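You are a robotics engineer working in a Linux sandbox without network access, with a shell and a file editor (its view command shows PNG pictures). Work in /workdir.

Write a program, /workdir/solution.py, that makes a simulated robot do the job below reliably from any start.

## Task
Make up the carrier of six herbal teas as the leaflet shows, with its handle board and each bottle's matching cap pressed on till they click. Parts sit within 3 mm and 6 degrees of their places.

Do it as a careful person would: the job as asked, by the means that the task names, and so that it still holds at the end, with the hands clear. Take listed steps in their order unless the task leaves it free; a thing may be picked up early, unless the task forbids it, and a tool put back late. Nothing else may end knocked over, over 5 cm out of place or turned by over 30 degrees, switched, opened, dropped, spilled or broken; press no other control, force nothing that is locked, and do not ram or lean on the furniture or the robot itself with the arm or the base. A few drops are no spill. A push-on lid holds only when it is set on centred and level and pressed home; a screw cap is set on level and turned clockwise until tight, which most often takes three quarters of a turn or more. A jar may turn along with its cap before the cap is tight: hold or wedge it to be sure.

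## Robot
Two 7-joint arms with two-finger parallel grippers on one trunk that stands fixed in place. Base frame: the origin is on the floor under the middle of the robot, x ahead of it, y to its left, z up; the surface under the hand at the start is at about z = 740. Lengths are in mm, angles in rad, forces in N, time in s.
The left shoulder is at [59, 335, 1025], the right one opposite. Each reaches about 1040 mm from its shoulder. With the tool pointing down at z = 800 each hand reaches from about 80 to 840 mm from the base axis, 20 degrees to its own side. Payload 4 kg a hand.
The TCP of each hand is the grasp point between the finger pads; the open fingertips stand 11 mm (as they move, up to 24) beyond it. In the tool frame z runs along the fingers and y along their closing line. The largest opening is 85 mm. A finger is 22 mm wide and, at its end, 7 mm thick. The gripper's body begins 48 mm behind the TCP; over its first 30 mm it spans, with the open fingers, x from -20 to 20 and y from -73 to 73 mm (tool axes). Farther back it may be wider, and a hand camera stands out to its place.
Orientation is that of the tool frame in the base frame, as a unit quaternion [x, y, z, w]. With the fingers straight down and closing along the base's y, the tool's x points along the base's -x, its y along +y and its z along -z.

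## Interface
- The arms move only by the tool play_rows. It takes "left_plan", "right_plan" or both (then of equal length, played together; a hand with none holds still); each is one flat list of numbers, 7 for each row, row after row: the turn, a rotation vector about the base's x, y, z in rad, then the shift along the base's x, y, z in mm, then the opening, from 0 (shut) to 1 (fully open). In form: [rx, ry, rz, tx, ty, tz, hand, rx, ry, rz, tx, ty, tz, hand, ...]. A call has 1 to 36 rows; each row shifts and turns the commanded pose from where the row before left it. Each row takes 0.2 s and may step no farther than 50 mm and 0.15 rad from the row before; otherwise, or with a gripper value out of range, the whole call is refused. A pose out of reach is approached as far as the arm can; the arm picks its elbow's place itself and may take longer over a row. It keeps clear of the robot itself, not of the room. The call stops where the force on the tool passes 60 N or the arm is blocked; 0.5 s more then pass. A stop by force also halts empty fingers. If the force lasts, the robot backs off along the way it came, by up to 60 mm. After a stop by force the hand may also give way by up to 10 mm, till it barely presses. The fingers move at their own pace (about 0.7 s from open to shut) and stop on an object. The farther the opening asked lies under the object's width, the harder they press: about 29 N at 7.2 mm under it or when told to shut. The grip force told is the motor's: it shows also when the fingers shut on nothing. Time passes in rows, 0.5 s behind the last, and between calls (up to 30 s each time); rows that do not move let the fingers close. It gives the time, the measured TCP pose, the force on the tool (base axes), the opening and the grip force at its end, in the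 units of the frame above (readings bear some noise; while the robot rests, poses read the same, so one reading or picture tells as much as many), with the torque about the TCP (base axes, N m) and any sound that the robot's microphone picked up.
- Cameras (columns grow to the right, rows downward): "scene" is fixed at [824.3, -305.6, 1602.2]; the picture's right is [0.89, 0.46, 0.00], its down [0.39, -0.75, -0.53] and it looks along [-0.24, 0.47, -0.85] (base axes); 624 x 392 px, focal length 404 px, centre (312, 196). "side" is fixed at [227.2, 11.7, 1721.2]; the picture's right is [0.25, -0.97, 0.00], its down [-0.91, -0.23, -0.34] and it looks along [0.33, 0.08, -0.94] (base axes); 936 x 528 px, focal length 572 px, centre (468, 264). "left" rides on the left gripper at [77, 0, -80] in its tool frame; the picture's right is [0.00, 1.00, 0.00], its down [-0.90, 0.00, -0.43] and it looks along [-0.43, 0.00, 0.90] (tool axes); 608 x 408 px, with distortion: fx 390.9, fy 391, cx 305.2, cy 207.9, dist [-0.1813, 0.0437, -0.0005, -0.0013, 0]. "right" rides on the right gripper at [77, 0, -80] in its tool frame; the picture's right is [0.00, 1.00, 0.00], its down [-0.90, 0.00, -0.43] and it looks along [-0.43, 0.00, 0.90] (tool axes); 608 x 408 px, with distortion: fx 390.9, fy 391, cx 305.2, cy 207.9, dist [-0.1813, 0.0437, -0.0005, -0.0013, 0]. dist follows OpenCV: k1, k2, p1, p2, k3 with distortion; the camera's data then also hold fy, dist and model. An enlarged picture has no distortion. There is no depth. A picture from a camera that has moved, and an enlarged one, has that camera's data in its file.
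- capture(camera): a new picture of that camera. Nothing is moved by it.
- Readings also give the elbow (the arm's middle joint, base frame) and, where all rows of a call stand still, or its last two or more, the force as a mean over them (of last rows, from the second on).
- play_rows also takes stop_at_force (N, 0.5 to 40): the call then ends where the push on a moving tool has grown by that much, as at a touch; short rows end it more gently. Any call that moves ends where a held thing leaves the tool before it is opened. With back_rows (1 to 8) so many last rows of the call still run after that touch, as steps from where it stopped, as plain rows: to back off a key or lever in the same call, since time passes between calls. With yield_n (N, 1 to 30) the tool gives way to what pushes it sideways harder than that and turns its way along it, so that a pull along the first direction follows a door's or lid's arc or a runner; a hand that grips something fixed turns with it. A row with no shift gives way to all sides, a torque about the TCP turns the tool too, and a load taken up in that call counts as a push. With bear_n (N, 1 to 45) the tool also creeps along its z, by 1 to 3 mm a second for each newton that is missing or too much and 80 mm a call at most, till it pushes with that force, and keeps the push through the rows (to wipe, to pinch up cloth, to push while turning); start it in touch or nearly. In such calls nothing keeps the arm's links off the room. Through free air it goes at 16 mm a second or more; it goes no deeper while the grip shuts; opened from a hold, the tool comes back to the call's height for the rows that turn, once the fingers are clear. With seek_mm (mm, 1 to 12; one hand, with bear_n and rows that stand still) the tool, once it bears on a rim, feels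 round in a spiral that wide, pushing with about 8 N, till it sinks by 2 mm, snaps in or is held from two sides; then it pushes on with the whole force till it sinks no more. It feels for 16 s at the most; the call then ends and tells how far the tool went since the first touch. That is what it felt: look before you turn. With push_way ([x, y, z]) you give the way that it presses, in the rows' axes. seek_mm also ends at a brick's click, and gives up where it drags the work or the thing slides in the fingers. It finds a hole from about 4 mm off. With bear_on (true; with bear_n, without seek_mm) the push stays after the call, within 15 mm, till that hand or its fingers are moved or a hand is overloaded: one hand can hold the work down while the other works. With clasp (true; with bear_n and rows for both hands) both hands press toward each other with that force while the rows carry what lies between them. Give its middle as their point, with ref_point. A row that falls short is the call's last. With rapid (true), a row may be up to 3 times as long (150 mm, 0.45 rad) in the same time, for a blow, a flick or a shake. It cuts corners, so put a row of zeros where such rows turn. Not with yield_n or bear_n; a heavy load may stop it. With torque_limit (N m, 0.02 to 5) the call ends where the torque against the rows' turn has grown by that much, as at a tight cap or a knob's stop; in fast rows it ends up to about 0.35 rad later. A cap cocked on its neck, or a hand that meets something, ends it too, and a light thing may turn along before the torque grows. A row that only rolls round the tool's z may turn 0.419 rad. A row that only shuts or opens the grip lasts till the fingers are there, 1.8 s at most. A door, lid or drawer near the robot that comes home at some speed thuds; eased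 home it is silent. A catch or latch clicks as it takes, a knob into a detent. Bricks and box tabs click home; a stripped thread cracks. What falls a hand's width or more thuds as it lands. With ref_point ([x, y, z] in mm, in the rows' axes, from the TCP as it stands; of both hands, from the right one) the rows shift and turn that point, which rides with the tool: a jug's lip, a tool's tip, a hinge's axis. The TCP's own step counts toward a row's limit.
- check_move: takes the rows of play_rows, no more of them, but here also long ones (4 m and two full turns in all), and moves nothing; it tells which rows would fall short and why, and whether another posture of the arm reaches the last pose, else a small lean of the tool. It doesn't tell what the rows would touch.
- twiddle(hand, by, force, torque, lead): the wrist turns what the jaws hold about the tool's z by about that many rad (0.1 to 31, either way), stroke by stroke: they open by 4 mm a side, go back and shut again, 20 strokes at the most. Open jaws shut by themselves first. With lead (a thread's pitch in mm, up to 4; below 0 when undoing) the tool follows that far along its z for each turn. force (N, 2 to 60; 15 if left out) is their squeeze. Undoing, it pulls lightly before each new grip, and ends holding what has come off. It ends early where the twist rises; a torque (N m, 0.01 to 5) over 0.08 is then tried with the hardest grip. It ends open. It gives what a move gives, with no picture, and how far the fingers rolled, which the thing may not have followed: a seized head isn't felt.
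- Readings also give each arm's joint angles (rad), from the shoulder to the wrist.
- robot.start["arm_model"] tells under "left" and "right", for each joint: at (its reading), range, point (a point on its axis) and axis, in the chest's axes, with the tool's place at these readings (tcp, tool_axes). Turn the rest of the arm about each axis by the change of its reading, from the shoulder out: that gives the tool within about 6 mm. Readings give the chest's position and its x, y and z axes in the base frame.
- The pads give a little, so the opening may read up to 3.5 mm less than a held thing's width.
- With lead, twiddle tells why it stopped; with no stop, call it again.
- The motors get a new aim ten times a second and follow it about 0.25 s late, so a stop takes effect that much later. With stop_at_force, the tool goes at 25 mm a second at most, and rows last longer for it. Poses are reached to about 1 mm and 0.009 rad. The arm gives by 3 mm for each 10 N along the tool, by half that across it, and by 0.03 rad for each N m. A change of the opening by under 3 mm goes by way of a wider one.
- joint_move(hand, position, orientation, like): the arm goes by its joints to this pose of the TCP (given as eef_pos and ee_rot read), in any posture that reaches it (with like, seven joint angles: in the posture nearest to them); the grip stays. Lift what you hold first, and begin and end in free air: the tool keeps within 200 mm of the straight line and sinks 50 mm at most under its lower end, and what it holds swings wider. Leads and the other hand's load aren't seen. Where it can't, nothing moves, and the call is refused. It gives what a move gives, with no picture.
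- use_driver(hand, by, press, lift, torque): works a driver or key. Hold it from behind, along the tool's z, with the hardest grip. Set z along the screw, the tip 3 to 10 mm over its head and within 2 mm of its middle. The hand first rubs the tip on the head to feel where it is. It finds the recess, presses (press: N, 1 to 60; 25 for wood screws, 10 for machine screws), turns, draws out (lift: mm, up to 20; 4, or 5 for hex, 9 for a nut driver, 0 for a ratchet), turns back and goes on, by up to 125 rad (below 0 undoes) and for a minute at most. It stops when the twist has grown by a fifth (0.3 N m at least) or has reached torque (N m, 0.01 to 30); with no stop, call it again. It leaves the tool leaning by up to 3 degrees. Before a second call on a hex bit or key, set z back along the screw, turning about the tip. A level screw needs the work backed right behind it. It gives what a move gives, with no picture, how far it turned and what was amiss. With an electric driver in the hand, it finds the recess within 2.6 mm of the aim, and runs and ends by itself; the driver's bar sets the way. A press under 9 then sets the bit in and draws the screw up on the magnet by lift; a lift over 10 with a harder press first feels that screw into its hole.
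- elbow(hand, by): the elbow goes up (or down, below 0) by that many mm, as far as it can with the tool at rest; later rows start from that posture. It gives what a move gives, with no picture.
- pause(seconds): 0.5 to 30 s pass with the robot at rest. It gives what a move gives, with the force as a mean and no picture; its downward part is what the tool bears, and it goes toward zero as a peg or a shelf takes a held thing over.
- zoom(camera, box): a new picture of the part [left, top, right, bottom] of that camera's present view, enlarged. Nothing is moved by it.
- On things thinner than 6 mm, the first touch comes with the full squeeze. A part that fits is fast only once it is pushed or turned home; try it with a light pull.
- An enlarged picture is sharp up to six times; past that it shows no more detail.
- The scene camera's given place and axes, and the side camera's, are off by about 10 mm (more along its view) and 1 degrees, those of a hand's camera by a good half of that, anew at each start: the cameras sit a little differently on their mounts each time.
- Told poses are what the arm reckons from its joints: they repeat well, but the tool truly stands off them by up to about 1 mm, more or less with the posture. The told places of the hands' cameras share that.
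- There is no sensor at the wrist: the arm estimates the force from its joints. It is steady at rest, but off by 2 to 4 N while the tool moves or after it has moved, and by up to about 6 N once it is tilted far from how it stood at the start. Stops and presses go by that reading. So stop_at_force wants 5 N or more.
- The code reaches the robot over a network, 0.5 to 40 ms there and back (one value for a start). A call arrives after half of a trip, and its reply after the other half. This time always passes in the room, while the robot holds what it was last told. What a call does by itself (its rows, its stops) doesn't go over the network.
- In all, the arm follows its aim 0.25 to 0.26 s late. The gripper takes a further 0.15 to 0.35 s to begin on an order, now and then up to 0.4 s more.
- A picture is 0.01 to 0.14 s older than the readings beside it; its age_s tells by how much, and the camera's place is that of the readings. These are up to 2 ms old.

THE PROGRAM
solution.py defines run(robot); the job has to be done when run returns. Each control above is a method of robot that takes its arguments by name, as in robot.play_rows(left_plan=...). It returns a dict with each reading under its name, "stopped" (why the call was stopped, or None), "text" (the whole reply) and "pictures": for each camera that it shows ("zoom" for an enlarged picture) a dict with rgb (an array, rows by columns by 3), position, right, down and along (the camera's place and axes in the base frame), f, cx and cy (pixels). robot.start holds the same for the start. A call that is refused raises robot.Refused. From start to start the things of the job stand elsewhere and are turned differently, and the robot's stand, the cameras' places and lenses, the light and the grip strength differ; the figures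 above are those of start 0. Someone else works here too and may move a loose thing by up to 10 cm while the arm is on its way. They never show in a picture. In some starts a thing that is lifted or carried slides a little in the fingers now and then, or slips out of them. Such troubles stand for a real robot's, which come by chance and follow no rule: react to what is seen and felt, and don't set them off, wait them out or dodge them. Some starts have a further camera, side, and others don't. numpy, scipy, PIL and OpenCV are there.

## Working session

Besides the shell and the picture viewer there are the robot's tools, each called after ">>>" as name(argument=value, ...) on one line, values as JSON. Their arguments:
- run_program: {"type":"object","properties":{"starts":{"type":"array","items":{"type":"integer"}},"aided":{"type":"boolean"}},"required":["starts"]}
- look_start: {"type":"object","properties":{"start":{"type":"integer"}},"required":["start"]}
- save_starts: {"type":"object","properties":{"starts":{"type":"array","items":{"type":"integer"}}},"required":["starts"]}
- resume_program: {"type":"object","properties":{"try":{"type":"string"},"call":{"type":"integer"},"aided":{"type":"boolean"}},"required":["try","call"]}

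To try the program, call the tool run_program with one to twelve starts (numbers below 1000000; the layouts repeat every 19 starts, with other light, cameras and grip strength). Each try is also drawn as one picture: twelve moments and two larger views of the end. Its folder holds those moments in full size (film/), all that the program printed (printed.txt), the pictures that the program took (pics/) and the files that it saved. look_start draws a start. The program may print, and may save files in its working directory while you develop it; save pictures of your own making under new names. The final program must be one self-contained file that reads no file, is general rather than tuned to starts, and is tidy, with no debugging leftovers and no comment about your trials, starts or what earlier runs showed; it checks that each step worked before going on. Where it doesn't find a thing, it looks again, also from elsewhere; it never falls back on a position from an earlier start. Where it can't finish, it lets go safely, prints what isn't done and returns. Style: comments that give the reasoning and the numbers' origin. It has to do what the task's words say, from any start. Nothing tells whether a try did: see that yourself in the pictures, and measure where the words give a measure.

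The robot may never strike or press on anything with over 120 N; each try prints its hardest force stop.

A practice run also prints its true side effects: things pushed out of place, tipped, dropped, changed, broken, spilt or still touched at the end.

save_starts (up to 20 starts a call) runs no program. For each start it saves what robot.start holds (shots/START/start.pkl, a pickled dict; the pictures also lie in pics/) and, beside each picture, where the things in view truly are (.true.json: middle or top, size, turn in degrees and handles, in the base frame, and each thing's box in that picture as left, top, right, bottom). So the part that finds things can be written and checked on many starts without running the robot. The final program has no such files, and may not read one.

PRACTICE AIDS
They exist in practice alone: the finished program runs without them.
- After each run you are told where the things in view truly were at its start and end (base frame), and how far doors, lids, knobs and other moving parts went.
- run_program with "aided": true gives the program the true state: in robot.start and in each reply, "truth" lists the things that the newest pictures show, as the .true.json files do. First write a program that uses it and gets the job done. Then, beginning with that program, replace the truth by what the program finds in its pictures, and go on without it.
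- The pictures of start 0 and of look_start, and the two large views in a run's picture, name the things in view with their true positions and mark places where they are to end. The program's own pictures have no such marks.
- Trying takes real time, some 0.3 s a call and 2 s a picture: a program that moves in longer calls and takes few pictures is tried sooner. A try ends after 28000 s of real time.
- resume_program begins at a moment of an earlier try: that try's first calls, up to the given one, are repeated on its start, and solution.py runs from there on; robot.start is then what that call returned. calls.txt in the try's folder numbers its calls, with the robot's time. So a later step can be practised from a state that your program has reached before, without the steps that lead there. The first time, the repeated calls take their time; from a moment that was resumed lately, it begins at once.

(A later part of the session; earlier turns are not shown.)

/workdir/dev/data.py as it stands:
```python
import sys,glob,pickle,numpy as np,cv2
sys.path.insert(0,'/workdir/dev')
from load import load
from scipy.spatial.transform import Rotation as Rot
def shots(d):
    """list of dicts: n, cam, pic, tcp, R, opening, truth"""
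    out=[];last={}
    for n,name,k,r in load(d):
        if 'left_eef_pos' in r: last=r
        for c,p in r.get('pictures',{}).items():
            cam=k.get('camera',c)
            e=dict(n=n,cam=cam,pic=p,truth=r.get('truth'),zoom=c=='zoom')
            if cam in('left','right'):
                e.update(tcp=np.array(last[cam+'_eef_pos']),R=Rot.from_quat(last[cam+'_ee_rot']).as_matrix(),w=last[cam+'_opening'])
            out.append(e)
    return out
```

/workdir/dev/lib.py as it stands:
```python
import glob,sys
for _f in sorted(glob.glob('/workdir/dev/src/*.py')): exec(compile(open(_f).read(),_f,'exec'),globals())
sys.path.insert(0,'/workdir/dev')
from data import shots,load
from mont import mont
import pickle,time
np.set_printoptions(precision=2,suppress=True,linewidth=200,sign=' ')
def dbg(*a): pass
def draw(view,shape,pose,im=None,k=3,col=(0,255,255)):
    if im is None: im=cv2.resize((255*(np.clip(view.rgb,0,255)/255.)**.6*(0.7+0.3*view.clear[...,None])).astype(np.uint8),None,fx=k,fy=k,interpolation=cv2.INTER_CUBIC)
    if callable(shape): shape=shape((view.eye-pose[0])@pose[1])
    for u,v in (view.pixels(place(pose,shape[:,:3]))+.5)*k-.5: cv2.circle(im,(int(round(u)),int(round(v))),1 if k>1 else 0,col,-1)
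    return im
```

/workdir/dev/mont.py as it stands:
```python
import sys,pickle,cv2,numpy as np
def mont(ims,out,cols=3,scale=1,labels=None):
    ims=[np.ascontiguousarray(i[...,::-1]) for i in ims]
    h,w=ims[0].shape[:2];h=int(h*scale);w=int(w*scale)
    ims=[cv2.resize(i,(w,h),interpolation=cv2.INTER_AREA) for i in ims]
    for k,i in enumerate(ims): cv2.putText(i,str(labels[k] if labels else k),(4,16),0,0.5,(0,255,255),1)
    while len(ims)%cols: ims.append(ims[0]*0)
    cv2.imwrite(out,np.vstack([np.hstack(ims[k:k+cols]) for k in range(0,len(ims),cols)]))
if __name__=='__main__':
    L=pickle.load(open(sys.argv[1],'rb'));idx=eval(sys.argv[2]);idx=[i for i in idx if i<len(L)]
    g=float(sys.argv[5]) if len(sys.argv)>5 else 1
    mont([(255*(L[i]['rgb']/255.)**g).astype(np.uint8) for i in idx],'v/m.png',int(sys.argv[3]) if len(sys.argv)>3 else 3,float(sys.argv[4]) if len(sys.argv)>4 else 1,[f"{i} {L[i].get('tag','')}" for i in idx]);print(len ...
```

```bash
cd /workdir; cat dev/src/40_things.py; cat dev/src/20_vision.py
```

```text
# ---------------------------------------------------------------- the parts
# Each has its origin in the middle of its foot and its z up; a board's x runs along it.
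# The carrier's x points away from the robot and its y to the left. The sizes are
# those of the kit's parts, measured in close pictures.

FLOOR = 8.0     # the carrier's floor
HEIGHT = {'carrier': 62.0, 'divider': 66.0, 'handle': 170.0, 'bottle': 124.0, 'cap': 14.5}
WIDTH = {'divider': 5.0, 'handle': 5.0, 'bottle': 31.0, 'cap': 38.0}     # between the pads
SOLIDS = {
    'carrier': [((61.5 * x, 91.5 * y, 31), (4 if x else 65.5, 4 if y else 95.5, 31), False)
                for x, y in ((1, 0), (-1, 0), (0, 1), (0, -1))] + [((0, 0, 4), (60, 90, 4), False)],
    'rack': [((0, 0, -2), (56, 57, 2), False), ((50, 0, 7), (6, 57, 7), False),
             ((-50, 0, 7), (6, 57, 7), False)],
    'divider': [((0, 0, 33), (56.5, 2.5, 33), False)],
    'handle': [((0, 0, 41), (86.5, 2.5, 41), False), ((0, 0, 104), (76, 2.5, 22), False),
               ((47.5, 0, 148), (7.5, 2.5, 22), False), ((-47.5, 0, 148), (7.5, 2.5, 22), False),
               ((0, 0, 160.5), (40, 2.5, 9.5), False)],
    'bottle': [((0, 0, 48), (25.5, 25.5, 48), True), ((0, 0, 110), (18, 18, 14), True)],
    'cap': [((0, 0, 7.25), (19, 19, 7.25), True)]}
# One half of a board's outline (x, z), from the foot up to the middle of the top,
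# and the rest of that half's edges, with the wood on their left.
OUTLINE = {
    'divider': [(56.5, 0), (56.5, 66), (5.5, 66), (3.25, 61), (3.25, 33)],
    'handle': [(86.5, 0), (86.5, 68), (55, 126), (55, 155), (53, 162.5), (47.5, 168), (40, 170), (0, 170)]}
LOWER_EDGES = {
    'divider': [[(0, 0), (56.5, 0)], [(3.25, 33), (0, 33)]],
    'handle': [[(0, 0), (24.5, 0), (26.75, 5), (26.75, 33), (33.25, 33), (33.25, 5), (35.5, 0), (86.5, 0)],
               [(0, 151), (27.5, 151), (36.3, 147.3), (40, 138.5), (36.3, 129.7), (27.5, 126), (0, 126)]]}
SQUARE = (1, -1), (1, 1), (-1, 1), (-1, -1), (1, -1)
RIM = np.vstack([path(*[(x * a, y * b, 62) for a, b in SQUARE[::sense]])
                 for x, y, sense in ((65.5, 95.5, 1), (57.5, 87.5, -1))])
MOUTH, TEA_LINE = ring(13.07, 124, -1), ring(18.5, 101.5)     # inside the lip; the white neck's foot
CAP_TOP = ring(18.95, 14.5)


def outline(kind):
    """All edges of a board's middle plane."""
    lines = [OUTLINE[kind]] + LOWER_EDGES[kind]
    half = np.vstack([path(*[(x, 0, z) for x, z in line]) for line in lines])
    return np.vstack([half, half * [-1, 1, 1, 1, 1, -1]])


def board_edges(kind, eye):
    """The edges of a board's narrow faces, which are lit from above, as far as they face the eye."""
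    rows = []
    for side in (1, -1):
        corners = np.array([(side * x, 0, z) for x, z in OUTLINE[kind]], float)
        facing = [side * np.cross(b - a, eye - a)[1] > 0.15 * norm(b - a) * norm(eye - a)
                  and b[0] * side < a[0] * side and b[2] >= a[2] for a, b in zip(corners, corners[1:])]
        y = np.array([0, 2.5 * side, 0])
        for k in np.nonzero(facing)[0]:
            a, b = corners[k], corners[k + 1]
            rows += [path(a + y, b + y), path(b - y, a - y)]
            if not facing[k - 1]:
                rows.append(path(a - 0.7 * y, a + 0.7 * y, step=0.5))
            if b[0] and not facing[k + 1]:
                rows.append(path(b + 0.7 * y, b - 0.7 * y, step=0.5))
    rows = np.vstack(rows or [path((-9, 2.5, 0), (9, 2.5, 0))])
    # The handle's head, 55 mm to each side at z = 160, hides some of its shoulders round z = 97.
    past = rows[:, 0] + (eye[0] - rows[:, 0]) * (160 - rows[:, 2]) / max(1.0, eye[2] - 100)
    return rows[(kind != 'handle') | (np.abs(rows[:, 2] - 97) > 30) | (np.abs(past) > 55)]


def board_top(kind):
    rows = board_edges(kind, 999 * UP)
    return rows[rows[:, 2] == HEIGHT[kind]]


def bottle_edges(eye):
    """The mouth, and the neck's foot where the collar (radius 17.8, 10 mm higher) doesn't hide it."""
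    past = TEA_LINE[:, :2] + (eye[:2] - TEA_LINE[:, :2]) * 10 / max(20.0, eye[2] - 101.5)
    return np.vstack([MOUTH, TEA_LINE[norm(past, axis=1) > 18.4]])


def bottle_paint(eye):
    """Points on a bottle's shoulder and on its label's borders, as far as they face the eye.
    The shoulder slopes; the label is only clear from 20 degrees off the vertical."""
    points = rings(((21, 98), (22.5, 95), (25.3, 73.5), (25.3, 22.5)))
    out = points[:, :2] @ eye[:2] / 25 - 25
    return points[out > np.where(points[:, 2] > 90, -10, 0.35 * eye[2] - 25)]


class Thing:
    def __init__(self, kind, pose, colour=None):
        self.kind, self.pose, self.colour = kind, pose, colour
        self.mix = TINT.get(colour) if kind == 'cap' else BLUE if kind == 'bottle' else WOOD
        self.seat = None        # its pose in the carrier, once it is in
        self.turn = np.eye(3)   # which way round it goes into its seat

    def __str__(self):
        return ' '.join(filter(None, (self.colour, self.kind)))

    def edges(self, eye):
        """Its clearest edges as it stands, seen from above."""
        if self.kind in OUTLINE:
            return board_edges(self.kind, eye)
        return bottle_edges(eye) if self.kind == 'bottle' else RIM if self.kind == 'carrier' else CAP_TOP

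    def middle(self):
        return place(self.pose, (0, 0, HEIGHT.get(self.kind, 0) / 2))

    def points(self):
        return np.vstack([skin(solid) for solid in SOLIDS[self.kind]])

    def hulls(self, above=-np.inf):
        """Its solids as clouds of points, as far as they stand above a height."""
        clouds = [place(self.pose, skin(solid)) for solid in SOLIDS[self.kind]]
        return [np.maximum(c, [-np.inf, -np.inf, above]) for c in clouds if c[:, 2].max() > above + 3]

    def gaps(self, points):
        """The distances of points from it; below 0 inside."""
        local, least = place(undo(self.pose), points), np.inf
        for middle, half, is_round in SOLIDS[self.kind]:
            d = np.abs(local - middle)
            if is_round:
                d[..., 0], d[..., 1] = np.hypot(d[..., 0], d[..., 1]), 0
            d -= half
            least = np.minimum(least, norm(np.maximum(d, 0), axis=-1) + np.minimum(d.max(-1), 0))
        return least

    def fitted(self, views, ways=None, rise=1.5):
        """Its pose in the views, standing level, and how well that agrees. It is
        also tried after the best of the ways, as the nearest view has it."""
        slack = 3, 3, rise, 0, 0, 0.0 if self.kind in ('bottle', 'cap') else 0.03
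        starts = [self.pose]
        if ways is not None:
            view = nearest(views, self.pose[0], 1)[0]
            starts.insert(0, nudge(view, self.edges, self.mix, self.pose, ways))
        return max((fit(views, self.edges, self.mix, pose, slack) for pose in starts), key=SECOND)

    def tint(self, views):
        """The shares of colours on a board's face, a cap's top, or a bottle's tea and label."""
        found = []
        for view in views:
            if self.kind in OUTLINE:
                rows = outline(self.kind)
                points = rows[:, :3] + 5 * np.cross(rows[:, 3:], (0, 1, 0))
            elif self.kind == 'cap':
                points = rings((r, 14.5) for r in (3, 7, 11, 15))
            else:
                points = bottle_paint(place(undo(self.pose), view.eye))
            if len(points):
                found.append(view.colours(place(self.pose, points)))
        return shares(np.vstack(found) if found else [])


def over_rim(things):
    """What of these things stands well over the carrier's rim, and so may hide it."""
    return [hull for t in things for hull in t.hulls(TABLE + HEIGHT['carrier'] + 13)]


def tea(tint):
    """A bottle's colour. The green ones' tea is nearly black: only their labels have it."""
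    return max(TINT, key=lambda colour: tint[colour] + (0.25 if colour == 'green' else 0))


def hollow(views, pose):
    """Whether what is taken for a cap's top is its open end. Seen at a slant, the inner
    wall then shows on the far side, under half as bright as the rest; a top is even."""
    rim, ratios = ring(1, 0)[:, :3], []
    for view in views:
        eye = place(undo(pose), view.eye) - (0, 0, 14.5)
        slant, far = np.hypot(*eye[:2]) / max(eye[2], 1e-3), rim[rim @ unit(eye * (1, 1, 0)) < -0.8]
        if 0.25 < slant < 1.1:
            wall, floor = (view.colours(place(pose, far * r + (0, 0, 14.5))) for r in (16 - 5 * slant, -9))
            if len(wall) == len(floor) == len(far):
                ratios.append(np.median(wall.sum(1)) / (np.median(floor.sum(1)) + 1))
    return bool(ratios) and np.median(ratios) < 0.66


def slotted(views, pose, colour):
    """Whether what is taken for a cap is the other job's plug of like size. That has slots,
    a quarter darker and duller than the rest; a gleam on a cap changes only one of the two."""
    top, ratios = place(pose, rings((r, 14.5) for r in (3, 6, 9, 12))), []
    for view in views:
        rgb, from_above = view.colours(top), angle(view.eye - top[0], pose[1][:, 2]) < 0.9
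        if from_above and len(rgb) == len(top) and shares(rgb)[colour] > 0.8:
            ratios.append(max(np.percentile(v, 3) / np.median(v) for v in (rgb.sum(1), rgb @ TINT[colour])))
    return bool(ratios) and np.median(ratios) < 0.86


def slot_lead(views, pose):
    """How much more a divider's upper half shows the slot than its lower half, as a
    logarithm: above 0 if the pose has it the right way up, below 0 if not."""
    leads, z = [], np.r_[44:63:2, 4:23:2]
    for view in views:
        left, middle, right = (view.colours(place(pose, np.outer(z, UP) + (x, 0, 0))) for x in (-9, 0, 9))
        facing = abs(unit(place(undo(pose), view.eye) - 33 * UP)[1]) > 0.2
        if facing and len(left) == len(middle) == len(right) == len(z):
            unlike = np.minimum(np.abs(middle - left).sum(1), np.abs(middle - right).sum(1))
            upper, lower = np.median(unlike.reshape(2, -1), 1) + 2      # the grain is 2 grey levels
            leads.append(np.log(upper / lower))
    return np.mean(leads) if leads else 1.0


# A part in plain view agrees with its edges to 0.7 or more; clutter agrees by chance to
# about 0.3. The limits from here on lie between, lower where a part may be half hidden.

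def find_carrier(views, hidden, before):
    """The carrier anywhere in reach, or where it was before, less what the parts in it hide."""
    peaks = search(views, RIM, WOOD, TABLE, (620, 120), (230, 250), np.arange(-60, 61, 1.5), 2)
    fits = [Thing('carrier', pose).fitted(views) for pose, _ in peaks]
    if before:
        fits.append(before.fitted([view.without(hidden) for view in views]))
    dbg('carrier?', [(pose[0], round(agree, 2)) for pose, agree in fits])
    pose = max([(None, 0.55)] + fits, key=SECOND)[0]
    return pose and Thing('carrier', pose)


def find_boards(views, kind, before):
    """Boards that stand where one stood before, or in the rack, whose plate is 4 mm thick."""
    peaks = search(views, board_top(kind), WOOD, TABLE + 4, (720, -80), 150, np.arange(-45, 46, 2.0), 4)
    found, boards = [], []
    for poses, sure in ((before, 0.43), ([pose for pose, score in peaks if score > 0.5], 0.52)):
        fits = [Thing(kind, pose).fitted(views, lattice((9, 1), 0, 0, 0, 0, 0)) for pose in poses]
        found += [(pose, agree) for pose, agree in fits
                  if agree > sure and (kind == 'handle' or slot_lead(views, pose) > 0.2)]
    dbg(kind + '?', [(pose[0], round(agree, 2)) for pose, agree in found])
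    for pose, _ in sorted(found, key=SECOND, reverse=True):
        if all(norm(board.pose[0] - pose[0]) > 30 for board in boards):
            boards.append(Thing(kind, pose))
    return boards


def find_bottles(views, middle, half, sure=0.55):
    """Bottles that stand on the worktop, by their mouths; a ring with only grey under it is none."""
    found = []
    for pose, _ in search(views, MOUTH, BLUE, TABLE, middle, half, count=int(np.max(half) / 12) + 1):
        bottle = Thing('bottle', pose)
        bottle.pose, agree = bottle.fitted(views)
        tint = bottle.tint(views)
        if agree > sure and tint['grey'] < 0.85:
            bottle.colour = tea(tint)
            found.append((bottle, agree))
    return [bottle for bottle, _ in sorted(found, key=SECOND, reverse=True)]


def find_caps(views, colour, middle, half):
    """Discs of the cap's size and colour that lie top up on the grey worktop:
    the leaflet's printed caps have brown round them."""
    found = []
    for pose, _ in search(views, CAP_TOP, TINT[colour], TABLE, middle, half, count=8):
        cap = Thing('cap', pose, colour)
        near = sorted((v for v in views if v.sees(v.pixels(place(pose, CAP_TOP[:, :3]))).mean() > 0.7),
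                      key=lambda v: -cap.tint([v])[colour])[:2]
        if not near:
            continue
        cap.pose, agree = cap.fitted(near)
        around = shares(near[0].colours(place(cap.pose, ring(28, 7)[:, :3])))['grey']
        if (agree > 0.6 and cap.tint(near[:1])[colour] > 0.8 and around > 0.35
                and not hollow(views, cap.pose) and not slotted(views, cap.pose, colour)):
            found.append(cap)
    return found


# ---------------------------------------------------------------- pictures

# Mixes of red, green and blue in which a thing's edges stand out. Those for wood and
# for the caps sum to 0, so that grey things and their shadows vanish in them.
GREY, BLUE, WOOD = (1 / 3, 1 / 3, 1 / 3), (0, 0, 1), (1, 0, -1)
TINT = {'yellow': (0.6, 0.4, -1), 'red': (1, -0.5, -0.5), 'green': (-1.4, 1.4, 0)}


def colour_cast(pictures):
    """A camera's colour of grey: most of what it sees is the grey worktop."""
    rgb = np.vstack([p['rgb'][::4, ::4].reshape(-1, 3) for p in pictures]).astype(float)
    rgb = rgb[(rgb.min(1) > 30) & (rgb.max(1) < 240) & (rgb.min(1) > 0.65 * rgb.max(1))]
    return np.median(rgb / rgb.mean(1, keepdims=True), 0)


class View:
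    """A picture with its colour cast taken out, its camera's pose and its hand's."""

    def __init__(self, picture, cast, camera, hand=None):
        self.lens, self.tool = picture, hand
        self.eye, self.axes = camera
        rgb = np.minimum(picture['rgb'] / cast, 255 / cast.max()).astype(np.float32)
        self.rgb = cv2.GaussianBlur(rgb, (0, 0), 0.7)
        self.clear = np.ones(rgb.shape[:2], np.float32)     # 0 where something known is in the way

    def pixels(self, points):
        d = (points - self.eye) @ self.axes
        x, y = (d[..., k] / np.maximum(d[..., 2], 1.0) for k in (0, 1))
        if 'dist' in self.lens:
            k1, k2, p1, p2, k3 = self.lens['dist']
            r2 = np.minimum(x * x + y * y, 2.0)
            k = 1 + r2 * (k1 + r2 * (k2 + r2 * k3))
            x, y = (x * k + 2 * p1 * x * y + p2 * (r2 + 2 * x * x),
                    y * k + p1 * (r2 + 2 * y * y) + 2 * p2 * x * y)
        f = self.lens['f']
        uv = np.stack([self.lens['cx'] + f * x, self.lens['cy'] + self.lens.get('fy', f) * y], -1)
        return np.clip(uv, -9999, 9999)

    def across(self, points, tangents):
        """Pixels of edge points, and the edges' left in the picture."""
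        uv = self.pixels(points)
        ahead = self.pixels(points + 0.2 * tangents) - uv
        return uv, ahead[..., ::-1] * [1, -1] / (norm(ahead, axis=-1, keepdims=True) + 1e-9)

    def scale(self, point):
        """Pixels a mm at a point."""
        return self.lens['f'] / norm(point - self.eye)

    def read(self, image, uv):
        """The image's values at an array of pixels; 0 outside it."""
        grid = uv.reshape(-1, uv.shape[-2], 2).astype(np.float32)
        values = cv2.remap(image, grid[..., 0], grid[..., 1], cv2.INTER_LINEAR)
        return values.reshape(uv.shape[:-1] + image.shape[2:])

    def sees(self, uv):
        return self.read(self.clear, uv) > 0.999

    def colours(self, points):
        uv = self.pixels(points)
        return self.read(self.rgb, uv)[self.sees(uv)]

    def channel(self, mix):
        """One mix of the colours, or with None all three."""
        return self.rgb if mix is None else self.rgb @ np.array(mix, np.float32)

    def without(self, hulls):
        """The view less what these convex clouds of points cover."""
        view = copy.copy(self)
        view.clear = self.clear.copy()
        for points in hulls:
            if ((points - self.eye) @ self.axes[:, 2]).min() > 5:
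                corners = cv2.convexHull(self.pixels(points).round().astype(np.int32))
                cv2.fillConvexPoly(view.clear, corners, 0)
        return view


def nearest(views, point, count):
    return sorted(views, key=lambda view: norm(view.eye - point))[:count]


def path(*corners, step=3.0):
    """Edge samples (point, tangent) along a line whose brighter side is on its left."""
    rows = []
    for a, b in zip(np.array(corners[:-1], float), np.array(corners[1:], float)):
        length = norm(b - a)
        n = max(1, int(length / step))
        rows += [np.r_[a + (b - a) * (k + 0.5) / n, (b - a) / length] for k in range(n)]
    return np.array(rows)


def ring(radius, z, sense=1):
    """A level circle's edge samples; sense 1 if it is brighter inside, -1 if outside."""
    a = np.arange(48) * 2 * np.pi / 48
    return np.c_[radius * np.cos(a), radius * np.sin(a), z + 0 * a,
                 -sense * np.sin(a), sense * np.cos(a), 0 * a]


def rings(circles):
    """Points on level circles, each given as (radius, z)."""
    return np.vstack([ring(radius, z)[:, :3] for radius, z in circles])


def fit(views, edges, mix, pose, slack, reach=2.5):
    """Moves a pose till a shape's edges lie on those of the pictures. edges(eye)
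    gives those seen from there, slack is how far the pose may be off along and
    about its own axes (mm, rad), reach how far an edge is sought (mm).
    Gives the pose and the share of the edges in view that agree with it: those within
    0.8 pixels or 0.5 mm. A shape of which under a quarter is in view counts for less."""
    images = [view.channel(mix) for view in views]
    slack, moved = np.array(slack, float), np.zeros(6)
    for span in reach * np.array([1, 1, 0.6, 0.4, 0.25, 0, 0]):
        rows, gaps, weights, agree = [], [], [], []
        for view, image in zip(views, images):
            shape = edges(place(undo(pose), view.eye))
            points = place(pose, shape[:, :3])
            uv, left = view.across(points, shape[:, 3:] @ pose[1].T)
            scale = view.scale(points.mean(0))
            wide = max(2.0, max(span, 0.6) * scale)
            s = np.arange(-np.ceil(wide) - 1, np.ceil(wide) + 1.1, 0.5)
            line, ahead = uv[:, None] + left[:, None] * s[:, None], left[:, None, ::-1] * [-1, 1]
            profile = sum(view.read(image, line + k * ahead) for k in (-1, 0, 1)) / 3
            rise = profile[:, 2:] - profile[:, :-2]
            rise = norm(rise, axis=2) / 1.5 if mix is None else rise
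            a, b, c, s = rise[:, :-2], rise[:, 1:-1], rise[:, 2:], s[2:-2]
            # A picture's grain makes steps of up to 1.5 grey levels a pixel.
            peak = np.where((b >= a) & (b > c) & (b > 1.5), b, 0)
            best = np.arange(len(b)), np.argmax(np.sqrt(peak) * np.exp(-0.7 * (s / wide) ** 2), 1)
            # A parabola through the peak and its neighbours gives the edge between samples.
            gap = s[best[1]] + 0.25 * np.clip((a - c) / np.minimum(a - 2 * b + c, -1e-6), -2, 2)[best]
            seen = view.sees(uv + 2 * left) & view.sees(uv - 2 * left)
            pull = np.stack([((view.pixels(points + 0.1 * axis) - uv) * left).sum(1) / 0.1
                             for axis in pose[1].T], 1)
            rows.append(np.c_[pull, np.cross(shape[:, :3], pull)] / wide)
            gaps.append(gap / wide)
            weights.append(seen * peak[best] / (peak[best] + 4))
            agree.append(((np.abs(gap) < max(0.8, 0.5 * scale)) & (peak[best] > 0))[seen])
        rows, gaps, weights = np.vstack(rows) * slack, np.hstack(gaps), np.hstack(weights)
        step = np.zeros(6)
        for _ in range(4):
            # Edges further off than a third of the search count less and less.
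            w = weights / (0.3 + (gaps - rows @ step) ** 2 / 0.3) ** 2
            step = np.linalg.solve((rows.T * w) @ rows + np.eye(6), (rows.T * w) @ gaps - moved)
        moved += step
        pose = join(pose, ((step * slack)[:3], turn((step * slack)[3:])))
    agree = np.hstack(agree)
    return pose, agree.sum() / max(len(agree), 0.25 * len(shape))


def nudge(view, edges, mix, pose, ways):
    """The best for a shape of a set of moves, each (shift, turn) in the pose's own axes."""
    shape = edges(place(undo(pose), view.eye))
    shape = shape[view.sees(view.pixels(place(pose, shape[:, :3])))]
    if not len(shape):
        return pose
    shape = shape[::1 + len(shape) // 90]
    places, axes = place(pose, ways[:, :3]), pose[1] @ turn(ways[:, 3:])
    points, tangents = (np.einsum('kij,nj->kni', axes, shape[:, k:k + 3]) for k in (0, 3))
    uv, left = view.across(places[:, None] + points, tangents)
    wide = max(1.5, view.scale(place(pose, shape[:, :3].mean(0))))
    image = cv2.GaussianBlur(view.channel(mix), (0, 0), wide / 2)
    rise = view.read(image, uv + wide * left) - view.read(image, uv - wide * left)
    rise = norm(rise, axis=2) if mix is None else rise
    # Past 10 grey levels an edge counts little more, so that no single gleam decides.
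    best = np.argmax((rise / (np.abs(rise) + 10) * view.sees(uv)).sum(1))
    return places[best], axes[best]


def search(views, shape, mix, foot, middle, half, yaws=(0.0,), count=16):
    """Seeks the level edges of a thing whose foot is at that height, within half
    (x, y) of a middle. All pictures are laid on the edges' plane, where only what
    lies in it coincides. Gives poses with their scores (0 to 1), the best first."""
    step = 1.5      # about what two pixels cover from the survey's height
    rim = int(norm(shape[:, :2], axis=1).max() / step) + 2
    x, y = (m + step * np.arange(-int(h / step) - rim, int(h / step) + rim + 1)
            for m, h in zip(middle[:2], np.broadcast_to(half, 2)))
    size = len(x), len(y)
    grid = np.stack([*np.meshgrid(x, y, indexing='ij'), np.full(size, foot + shape[0, 2])], -1)
    slope, seen = np.zeros((*size, 2), np.float32), np.zeros(size, np.float32)
    for view in views:
        uv = view.pixels(grid.astype(np.float32))
        laid = cv2.GaussianBlur(view.read(view.channel(mix), uv), (0, 0), 0.8)
        rise = np.stack(np.gradient(laid), -1)
        valid = cv2.erode(view.sees(uv).astype(np.uint8), np.ones((5, 5), np.uint8))
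        slope += valid[..., None] * rise / (norm(rise, axis=2, keepdims=True) + 2.5)
        seen += valid
    slope /= np.maximum(seen, 1)[..., None]
    best, best_yaw = np.zeros(size), np.zeros(size)
    for yaw in yaws:
        points, ahead = (shape[:, k:k + 3] @ spin(yaw).T for k in (0, 3))
        stamp = np.zeros((2 * rim + 1, 2 * rim + 1, 3), np.float32)
        np.add.at(stamp, tuple((points[:, :2] / step).round().astype(int).T + rim),
                  np.c_[-ahead[:, 1], ahead[:, 0], np.ones(len(shape))] / len(shape))
        score = sum(cv2.filter2D(slope[..., k], -1, stamp[..., k]) for k in (0, 1))
        score /= np.maximum(0.7, cv2.filter2D(np.minimum(seen, 1), -1, stamp[..., 2]))
        best_yaw[score > best], best = yaw, np.maximum(best, score)
    best, found = best[rim:-rim, rim:-rim].copy(), []
    while len(found) < count and best.max() > 0.25:
        i, j = np.unravel_index(np.argmax(best), best.shape)
        found.append((at(x[i + rim], y[j + rim], foot, best_yaw[i + rim, j + rim]), best[i, j]))
        cv2.circle(best, (int(j), int(i)), 16, 0, -1)       # no two parts stand within 24 mm
    return found


def colour_map(rgb):
    """Which of these colours are yellow, red, green, wood and grey. The wood's hue
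    is 32 degrees, the caps' are 42, 2 and 140; a gleam pales them but keeps the hue."""
    hsv = np.zeros((0, 3))
    if len(rgb):
        hsv = cv2.cvtColor(np.asarray(rgb, np.float32)[None], cv2.COLOR_RGB2HSV)[0]
    hue, sat = (hsv[:, 0] + 90) % 360 - 90, hsv[:, 1]
    return {'yellow': (hue > 34) & (hue < 56) & (sat > 0.35),
            'red': (np.abs(hue - 2) < 17) & (sat > 0.3),
            'green': (hue > 95) & (hue < 175) & (sat > 0.13),
            'wood': (hue > 19) & (hue < 41) & (sat > 0.15),
            'grey': sat < 0.13}


def shares(rgb):
    return {name: found.sum() / max(1, len(found)) for name, found in colour_map(rgb).items()}
```

```bash
cd /workdir/dev; grep -n "handle\|lowered\|review\|carrier" ../runs/020_start90/log.txt | sed -n 1,80p | cut -c1-200; cat mp.py | head -40; cat calls.py
```

```text
3:[20] carrier? [(array([687.21, 111.09, 740.5 ]), np.float64(0.63)), (array([688.73,  81.23, 740.67]), np.float64(0.36))]
5:[20] handle? [(array([ 751.16, -115.99,  746.49]), np.float64(0.7))]
6:[20] survey [687.21 111.09 740.5 ] 2.9541707876937506 [('yellow bottle', [722.0, 411.0, 741.0]), ('green bottle', [519.0, 297.0, 740.0]), ('red bottle', [621.0, 388.0, 740.0]), ('green bottle', [545
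12:[30] carrier [685.56 110.99 740.68] 2.99 [-1.65 -0.1   0.18] 0.89
13:[33] carrier [686.09 111.65 740.96] 2.98 [0.53 0.67 0.27] 0.92
14:[36] lowered -1.0 False stopped in row 3 (left hand): the force on the too
16:[41] take handle [ 751.16 -115.99  746.49] cost 4.7 yaw -0 put 93 tilt 40
18:[44] spot handle [ 752.32 -112.04  746.02] [ 1.16  3.95 -0.48] 0.94
19:[46] settle handle [-3.4   0.09 -0.17] 0.57
20:[50] settle handle [-2.13  0.63 -0.22] 1.00
26:[62] carrier [686.48 111.3  741.13] 2.97 [ 0.39 -0.35  0.17] 0.91
27:[65] carrier [686.11 111.68 740.21] 2.96 [-0.37  0.37 -0.92] 0.95
28:[67] lowered 0.8 False stopped in row 36 (left hand): the force on the to
31:[76] carrier [684.07 113.92 739.38] 3.09 [-2.03  2.24 -0.83] 0.95
32:[79] carrier [684.39 113.81 738.78] 2.96 [ 0.31 -0.11 -0.6 ] 0.95
33:[81] lowered 55.2 False stopped in row 19 (right hand): the force on the t
34:[87] review handle 0.61 [0. 0. 0.] [-0. -0.  0.]
35:[89] carrier [684.2  113.97 738.84] 3.08 [-0.18  0.16  0.06] 0.96
36:[91] lowered 55.2 False stopped in row 19 (right hand): the force on the t
37:[97] review handle 0.60 [-1.13  0.93 -0.94] [-0.08 -0.04 -0.16]
38:[99] carrier [684.17 113.81 739.36] 2.97 [-0.03 -0.16  0.52] 0.96
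39:[101] lowered 53.3 False stopped in row 20 (right hand): the force on the t
40:[107] review handle 0.60 [ 1.91  0.08 -0.13] [ 0.24 -0.64 -0.42]
41:[109] carrier [683.98 113.86 738.94] 3.02 [-0.19  0.05 -0.42] 0.96
42:[111] lowered 56.6 False stopped in row 19 (right hand): the force on the t
43:[117] review handle 0.66 [0. 0. 0.] [ 0.  0. -0.]
44:[119] carrier [684.19 113.99 738.94] 2.95 [ 0.21  0.14 -0.  ] 0.96
45:[121] lowered 54.4 False stopped in row 19 (right hand): the force on the t
46:[127] review handle 0.64 [0. 0. 0.] [0. 0. 0.]
47:[129] carrier [684.12 113.92 738.72] 2.99 [-0.07 -0.07 -0.22] 0.97
48:[131] lowered 56.6 False stopped in row 19 (right hand): the force on the t
49:[137] review handle 0.65 [0. 0. 0.] [-0.  0. -0.]
50:[139] carrier [683.98 114.08 738.74] 3.00 [-0.14  0.15  0.02] 0.96
51:[141] lowered 56.6 False stopped in row 19 (right hand): the force on the t
52:[147] review handle 0.62 [0. 0. 0.] [-0. -0.  0.]
53:[149] carrier [684.13 114.11 739.32] 3.07 [0.15 0.03 0.58] 0.96
54:[151] lowered 55.4 False stopped in row 19 (right hand): the force on the t
55:[157] review handle 0.67 [0. 0. 0.] [ 0. -0.  0.]
56:[157] PRINT Setback: the handle does not go in
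57:[160] set_down handle [450.  10. 740.] 150.0
61:[182] carrier? [(array([687.16, 111.26, 740.65]), np.float64(0.77)), (array([685.68, 137.64, 740.07]), np.float64(0.44)), (array([687.14, 111.26, 740.6 ]), np.float64(0.77))]
62:[182] handle? [(array([449.74,  10.59, 742.44]), np.float64(0.46))]
63:[182] survey [687.14 111.26 740.6 ] 2.966388659005455 [('yellow bottle', [721.0, 412.0, 740.0]), ('red bottle', [621.0, 387.0, 742.0]), ('yellow bottle', [414.0, 181.0, 741.0]), ('red bottle', [711
64:[194] carrier? [(array([686.89, 111.19, 740.35]), np.float64(0.77)), (array([685.52, 137.75, 739.8 ]), np.float64(0.41)), (array([686.89, 111.19, 740.35]), np.float64(0.77))]
65:[194] handle? [(array([448.64,  10.11, 740.5 ]), np.float64(0.45))]
66:[194] survey [686.89 111.19 740.35] 2.919207435943774 [('red bottle', [621.0, 387.0, 742.0]), ('green bottle', [519.0, 297.0, 741.0]), ('yellow bottle', [414.0, 181.0, 741.0]), ('yellow bottle', [7
67:[196] take handle [448.64  10.11 740.5 ] cost 5.0 yaw -30 put 93 tilt 40
68:[198] spot handle [446.73  13.72 740.79] [-1.91  3.6   0.28] 1.00
69:[200] settle handle [-0.47  0.14 -0.24] 0.87
70:[204] settle handle [ 0.53  0.52 -0.24] 1.00
72:[208] carrier [684.05 113.97 738.81] 3.10 [-2.85  2.79 -1.53] 0.96
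73:[211] carrier [684.2  114.06 738.49] 3.04 [ 0.16  0.09 -0.32] 0.95
74:[214] lowered 1.7 True stopped in row 6 (right hand): the force on the to
75:[218] placed handle [-0.01  0.45  0.19] 0.57
81:[229] carrier [687.85 111.59 740.59] 3.06 [ 3.64 -2.47  2.1 ] 0.97
83:[232] carrier [687.44 111.32 741.49] 3.01 [-0.4  -0.28  0.9 ] 0.89
84:[235] lowered -0.1 False stopped in row 5 (left hand): the force on the too
92:[250] carrier [687.65 111.94 740.02] 2.99 [ 0.2   0.62 -1.47] 0.96
94:[253] carrier [686.85 111.31 740.91] 3.08 [-0.8  -0.63  0.88] 0.93
95:[256] lowered 0.8 False stopped in row 5 (left hand): the force on the too
102:[270] carrier [687.3  111.1  738.79] 2.95 [ 0.45 -0.2  -2.11] 0.86
104:[273] carrier [687.13 111.89 740.39] 2.95 [-0.17  0.79  1.6 ] 0.80
105:[276] lowered 1.5 False stopped in row 5 (left hand): the force on the too
112:[290] carrier [687.2  111.33 739.1 ] 3.05 [ 0.07 -0.56 -1.29] 0.92
114:[293] carrier [686.66 111.56 740.24] 3.06 [-0.54  0.23  1.13] 0.94
115:[296] lowered 1.2 False stopped in row 6 (left hand): the force on the too
122:[310] carrier [688.06 110.42 740.33] 3.16 [ 1.4  -1.13  0.09] 0.60
124:[313] carrier [687.12 111.79 738.81] 3.10 [-0.94  1.36 -1.51] 0.80
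125:[316] lowered 2.6 False stopped in row 6 (left hand): the force on the too
132:[330] carrier [687.75 111.19 739.22] 3.04 [ 0.62 -0.6   0.41] 0.93
134:[333] carrier [687.34 111.83 739.55] 3.03 [-0.4   0.64  0.32] 0.83
135:[336] lowered 1.9 False stopped in row 5 (left hand): the force on the too
142:[350] carrier [687.44 111.99 740.49] 3.15 [0.1  0.16 0.94] 0.89
145:[355] lowered -0.5 True stopped in row 27 (left hand): the force on the to
152:[369] carrier [686.66 111.68 740.2 ] 3.11 [-0.78 -0.31 -0.28] 0.88
155:[374] lowered -0.2 True stopped in row 24 (left hand): the force on the to
162:[388] carrier [686.32 111.38 739.73] 2.92 [-0.34 -0.3  -0.48] 0.94
165:[393] lowered -0.1 True stopped in row 26 (left hand): the force on the to
172:[407] carrier [687.45 111.8  739.92] 3.10 [1.13 0.42 0.19] 0.89
175:[412] lowered -1.0 True stopped in row 27 (left hand): the force on the to
"""mp.py RUN:n RUN:n ... : montage of pictures at or after these calls"""
from lib import *
ims=[];lab=[];cache={}
for a in sys.argv[1:]:
    d,ns=a.split(':');d=glob.glob('/workdir/runs/%s_start%s'%tuple(d.split('_')))[0]
    S=shots(d)
    for n in ns.split(','):
        s=next(s for s in S if s['n']>=int(n));ims.append((255*(s['pic']['rgb']/255.)**.7).astype(np.uint8));lab.append(d.split('start')[1]+':%d'%s['n'])
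mont(ims,'/workdir/v/m.png',3,0.85,lab)
from lib import *
L=load(sys.argv[1]);a,b=int(sys.argv[2]),int(sys.argv[3])
for n,name,k,r in L:
    if not a<=n<=b: continue
    if 'refused' in r: print(n,name,'REFUSED',r['refused'][:200]);continue
    side=[s for s in('left','right') if s+'_plan' in k or k.get('hand')==s]
    if not side: print(n,name,k.get('camera',''));continue
    s=side[0];R=Rot.from_quat(r[s+'_ee_rot']).as_matrix()
    ex=[l for l in r['text'].splitlines() if l.startswith('heard')]
    print(n,s[0],len(k.get(s+'_plan',[]))//7,'t%.0f'%r['time'],np.round(r[s+'_eef_pos']).astype(int),'yaw%.0f tilt%.0f'%((heading(-R[:,1])+90)%360-180,np.degrees(np.arccos(-R[2,2]))),'w%.1f'%r[s+'_opening'],'F',np.round(r[s+'_force']).astype(int),'elb',np.round(r[s+'_elbow']).astype(int),'q',np.round(r[s+'_joint angles'],1) if len(sys.argv)>4 else '',(r['stopped'] or '')[:70],*ex)
```

```bash
cd /workdir/dev; for r in ../runs/020_start*; do echo $r; grep "spot handle\|settle handle" $r/log.txt | head -3| cut -c1-120; done; sed -n 215,245p src/60_rescue.py
```

```text
../runs/020_start83
[43] spot handle [ 747.82 -114.86  744.27] [-0.39 -0.87  0.44] 0.91
[45] settle handle [ 0.07  0.13 -0.16] 0.92
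[49] settle handle [ 0.54 -0.32 -0.18] 0.97
../runs/020_start84
[44] spot handle [ 749.05 -115.61  742.96] [-0.26 -2.08 -0.55] 0.97
[46] settle handle [-0.81  0.06 -0.16] 0.82
[50] settle handle [ 0.59  0.26 -0.16] 1.00
../runs/020_start85
[42] spot handle [ 749.13 -114.92  744.6 ] [ 0.69 -1.91 -0.71] 1.00
[44] settle handle [ 0.15 -0.01  0.15] 0.83
[48] settle handle [-0.08 -0.57  0.13] 1.00
../runs/020_start86
[43] spot handle [ 749.27 -114.42  744.74] [-0.21  1.9  -0.8 ] 0.98
[45] settle handle [-0.99 -0.02 -0.13] 0.81
[49] settle handle [ 0.51 -0.32 -0.25] 1.00
../runs/020_start87
[42] spot handle [ 749.58 -114.36  744.23] [-0.03  0.43 -0.94] 0.92
[44] settle handle [ 0.44  0.15 -0.2 ] 0.86
[48] settle handle [-0.53  0.04 -0.25] 1.00
../runs/020_start88
[43] spot handle [ 749.48 -114.96  745.52] [ 0.92  0.33 -0.47] 0.83
[45] settle handle [-0.18 -0.91  0.02] 0.71
[49] settle handle [-0.23  0.71 -0.19] 1.00
../runs/020_start89
[43] spot handle [ 748.78 -114.78  744.28] [ 0.31  0.42 -0.76] 0.99
[45] settle handle [ 0.22 -0.48 -0.29] 0.96
[49] settle handle [-0.08 -0.07 -0.27] 1.00
../runs/020_start90
[44] spot handle [ 752.32 -112.04  746.02] [ 1.16  3.95 -0.48] 0.94
[46] settle handle [-3.4   0.09 -0.17] 0.57
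[50] settle handle [-2.13  0.63 -0.22] 1.00
../runs/020_start91
[44] spot handle [ 747.8  -114.69  743.09] [-1.21 -0.93 -0.47] 0.92
[46] settle handle [ 1.72 -0.5  -0.04] 0.85
[50] settle handle [-0.38  0.41 -0.1 ] 1.00
../runs/020_start92
[55] spot handle [ 748.92 -115.62  744.95] [-0.86 -1.12 -0.48] 1.00
[57] settle handle [ 0.06 -0.28 -0.19] 0.80
[61] settle handle [-0.31 -0.32 -0.28] 1.00
../runs/020_start93
[43] spot handle [ 749.72 -114.49  743.69] [ 0.27 -0.58 -1.01] 1.00
[45] settle handle [-0.42  0.54  0.03] 0.80
[49] settle handle [ 0.69 -0.09 -0.19] 1.00
../runs/020_start94
[42] spot handle [ 752.45 -116.11  745.92] [ 1.6  -1.34 -0.8 ] 0.94
[44] settle handle [-3.84  1.3  -0.12] 1.00
[48] settle handle [-0.46  0.28  0.05] 1.00
        hand.load, hand.hold, hand.width, hand.first = thing, hold, pinch.width, None
        hand.source = None if upright(pinch) else hand.pose

    def review(self, hand):
        """Looks with both cameras how the load really sits: it may have swung about the
        closing line, which the holder's alone can't tell. Gives that swing in rad."""
        own, load = hand.look(), hand.load
        views = own, self.other(hand).look().without(hand.fingers(own.tool))
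        pivot = join(own.tool, at(0, 0, tip(hand.width) - 10))
        within = join(undo(pivot), join(own.tool, hand.hold))

        def edges(eye):
            rows = silhouette(load.kind, place(undo(within), eye))
            return np.c_[place(within, rows[:, :3]), rows[:, 3:] @ within[1].T]

        # In doubt, it has not swung, or only a little.
        fits = []
        for swing in np.arange(-0.75, 0.8, 0.15):
            start = join(pivot, (np.zeros(3), turn((0, swing, 0))))
            start = nudge(views[1], edges, None, start, lattice((8, 2), 0, (8, 2), 0, (0.06, 0.03), 0))
            pose, agree = fit(views, edges, None, start, (2, 0.7, 2, 0.01, 0.05, 0.01))
            fits.append((pose, agree - 0.15 * abs(swing)))
        fits.append((pivot, fit(views, edges, None, pivot, (1, 0.7, 1, 0.01, 0.01, 0.01))[1] + 0.04))
        pose, agree = max(fits, key=SECOND)
        dbg('review', load, '%.2f' % agree, place(undo(pivot), pose[0]), np.degrees(rotvec(pivot[1].T @ pose[1])))
        shift, axes = join(undo(pivot), pose if agree > 0.33 else pivot)
        swing = rotvec(axes) * (0, 1, 0)
        load.pose = join(join(pivot, (shift * (1, 0, 1), turn(swing))), within)
        hand.hold = join(undo(own.tool), load.pose)
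        return abs(swing[1])
```

```bash
cd /workdir/dev; python mp.py 020_90:44,46,50,79,86,87; python calls.py ../runs/020_start90 41 92; cat lib.py | head -60; cat off.py
```

```text
41 l 16 t66 [  339   350  1090] yaw0 tilt0 w22.0 F [ 1  0  1] elb [   27   339  1444] q  
42 r 10 t69 [ 743 -117  978] yaw-0 tilt40 w25.5 F [ 1  0  1] elb [ 272 -184 1357] q  
43 r 0 t70 [ 743 -117  978] yaw-0 tilt40 w25.5 F [ 1 -1  0] elb [ 272 -184 1357] q  
44 capture right
45 r 2 t72 [ 744 -112  946] yaw0 tilt40 w25.5 F [ 0  0  1] elb [ 284 -174 1345] q  
46 capture right
47 r 1 t72 [ 740 -111  939] yaw0 tilt40 w25.5 F [ 0  0  0] elb [ 283 -172 1345] q  
48 r 6 t74 [ 741 -112  917] yaw0 tilt40 w25.5 F [ 0 -1  1] elb [ 291 -165 1335] q  
49 r 2 t76 [ 741 -112  917] yaw1 tilt40 w4.9 F [ 0 -1  1] elb [ 292 -167 1336] q  
50 capture right
51 r 8 t78 [ 621 -197  946] yaw0 tilt40 w4.9 F [ 1  0  0] elb [ 201 -221 1406] q  
52 r 0 t79 [ 621 -197  946] yaw0 tilt40 w4.9 F [ 1  0  0] elb [ 202 -221 1406] q  
53 l 15 t83 [746 -77 957] yaw-0 tilt25 w23.9 F [ 1  1 -2] elb [  364   110  1215] q  
54 capture left
55 l 4 t84 [744 -76 841] yaw-0 tilt25 w23.9 F [ 2  0  0] elb [  367   102  1201] q  
56 capture left
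57 l 1 t85 [744 -76 836] yaw-0 tilt25 w23.9 F [ 1  0  1] elb [  368   102  1199] q  
58 l 6 t87 [744 -76 812] yaw-0 tilt25 w23.9 F [ 0  0  1] elb [  370    98  1189] q  
59 l 2 t88 [744 -76 814] yaw-0 tilt25 w4.9 F [ 1  0  0] elb [  370    98  1190] q  
60 capture left
61 l 12 t91 [ 683   81  901] yaw3 tilt25 w4.9 F [ 1  0  0] elb [  306   193  1338] q  
62 capture left
63 l 1 t92 [ 683   81  888] yaw3 tilt25 w4.9 F [ 2  0  0] elb [  310   190  1333] q  
64 l 1 t93 [ 683   81  889] yaw3 tilt25 w4.9 F [ 1  0  0] elb [  310   190  1333] q  
65 capture left
66 l 2 t94 [ 682   82  882] yaw3 tilt25 w4.9 F [ 1  0 -1] elb [  312   188  1331] q  
67 l 36 t102 [ 683   81  817] yaw3 tilt25 w4.9 F [ 0  0  0] elb [  333   170  1302] q  stopped in row 36 (left hand): the force on the tool changed by as muc
68 l 1 t103 [ 683   81  817] yaw3 tilt25 w4.9 F [ 1 -1  0] elb [  333   170  1302] q  
69 l 2 t104 [ 683   81  817] yaw3 tilt25 w22.0 F [ 1  0  0] elb [  333   170  1302] q  
70 l 6 t106 [ 683   82  885] yaw3 tilt25 w22.0 F [ 2  0  1] elb [  311   189  1332] q  
71 capture left
72 l 16 t110 [  339   350  1090] yaw-0 tilt0 w22.0 F [ 1  0  0] elb [   29   338  1444] q  
73 r 6 t111 [621 -72 945] yaw0 tilt40 w5.3 F [ 1 -1  0] elb [ 181 -131 1375] q  
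74 r 23 t117 [ 687   -3 1003] yaw93 tilt40 w5.3 F [-1 -2  0] elb [ 419 -344 1245] q  
75 r 0 t118 [ 687   -3 1003] yaw93 tilt40 w4.9 F [-1 -2  0] elb [ 400 -299 1271] q  
76 capture right
77 r 5 t120 [  685   109  1003] yaw93 tilt40 w5.3 F [ 2 -2  1] elb [ 412 -225 1231] q  
78 r 1 t121 [  685   109  1003] yaw93 tilt40 w5.3 F [ 1 -1  1] elb [ 412 -225 1231] q  
79 capture right
80 r 2 t122 [ 685  108  996] yaw93 tilt40 w5.3 F [ 1 -1  1] elb [ 413 -226 1230] q  
81 r 36 t126 [ 686  108  973] yaw93 tilt40 w5.3 F [ 1 -1  1] elb [ 414 -230 1229] q  stopped in row 19 (right hand): the force on the tool changed by as mu
82 r 1 t127 [ 685  108  974] yaw93 tilt40 w4.9 F [ 1 -2  1] elb [ 414 -230 1230] q  
83 r 5 t129 [  685   109  1002] yaw93 tilt40 w4.9 F [ 1 -2  0] elb [ 412 -226 1231] q  
84 l 7 t131 [  516   183  1079] yaw-0 tilt45 w84.7 F [ 1  1 -1] elb [   65   335  1446] q  
85 capture left
86 capture right
87 capture left
88 r 1 t132 [  685   109  1002] yaw93 tilt40 w4.9 F [ 0 -1 -1] elb [ 412 -227 1231] q  
89 capture right
90 r 2 t134 [ 685  108  996] yaw93 tilt40 w4.9 F [ 0 -2 -1] elb [ 412 -228 1231] q  
91 r 36 t138 [ 685  107  973] yaw93 tilt40 w5.3 F [ 1 -1  2] elb [ 414 -232 1229] q  stopped in row 19 (right hand): the force on the tool changed by as mu
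92 r 1 t138 [ 685  108  974] yaw93 tilt40 w4.9 F [ 0 -2  2] elb [ 414 -231 1230] q  
import glob,sys
for _f in sorted(glob.glob('/workdir/dev/src/*.py')): exec(compile(open(_f).read(),_f,'exec'),globals())
sys.path.insert(0,'/workdir/dev')
from data import shots,load
from mont import mont
import pickle,time
np.set_printoptions(precision=2,suppress=True,linewidth=200,sign=' ')
def dbg(*a): pass
def draw(view,shape,pose,im=None,k=3,col=(0,255,255)):
    if im is None: im=cv2.resize((255*(np.clip(view.rgb,0,255)/255.)**.6*(0.7+0.3*view.clear[...,None])).astype(np.uint8),None,fx=k,fy=k,interpolation=cv2.INTER_CUBIC)
    if callable(shape): shape=shape((view.eye-pose[0])@pose[1])
    for u,v in (view.pixels(place(pose,shape[:,:3]))+.5)*k-.5: cv2.circle(im,(int(round(u)),int(round(v))),1 if k>1 else 0,col,-1)
    return im
from lib import *
class Fake:
    def __init__(s,start): s.start=start
def views(d,only=None):
    """all hand-camera views of a run by call number, with .truth/.w/.cam attached"""
    S=shots(d);start=load(d)[0][3];out={}
    for cam in('left','right'):
        V=[s for s in S if s['cam']==cam and not s['zoom']];h=Hand(Fake(start),cam)
        h.calibrate([s['pic'] for s in V[:3]])
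        for s in V:
            if only and s['n'] not in only: continue
            h.opening=s['w'];v=h.view(s['pic']);v.truth,v.w,v.cam=s['truth'],s['w'],cam;out[s['n'] or cam]=v
    return out,S[0]['truth']
```

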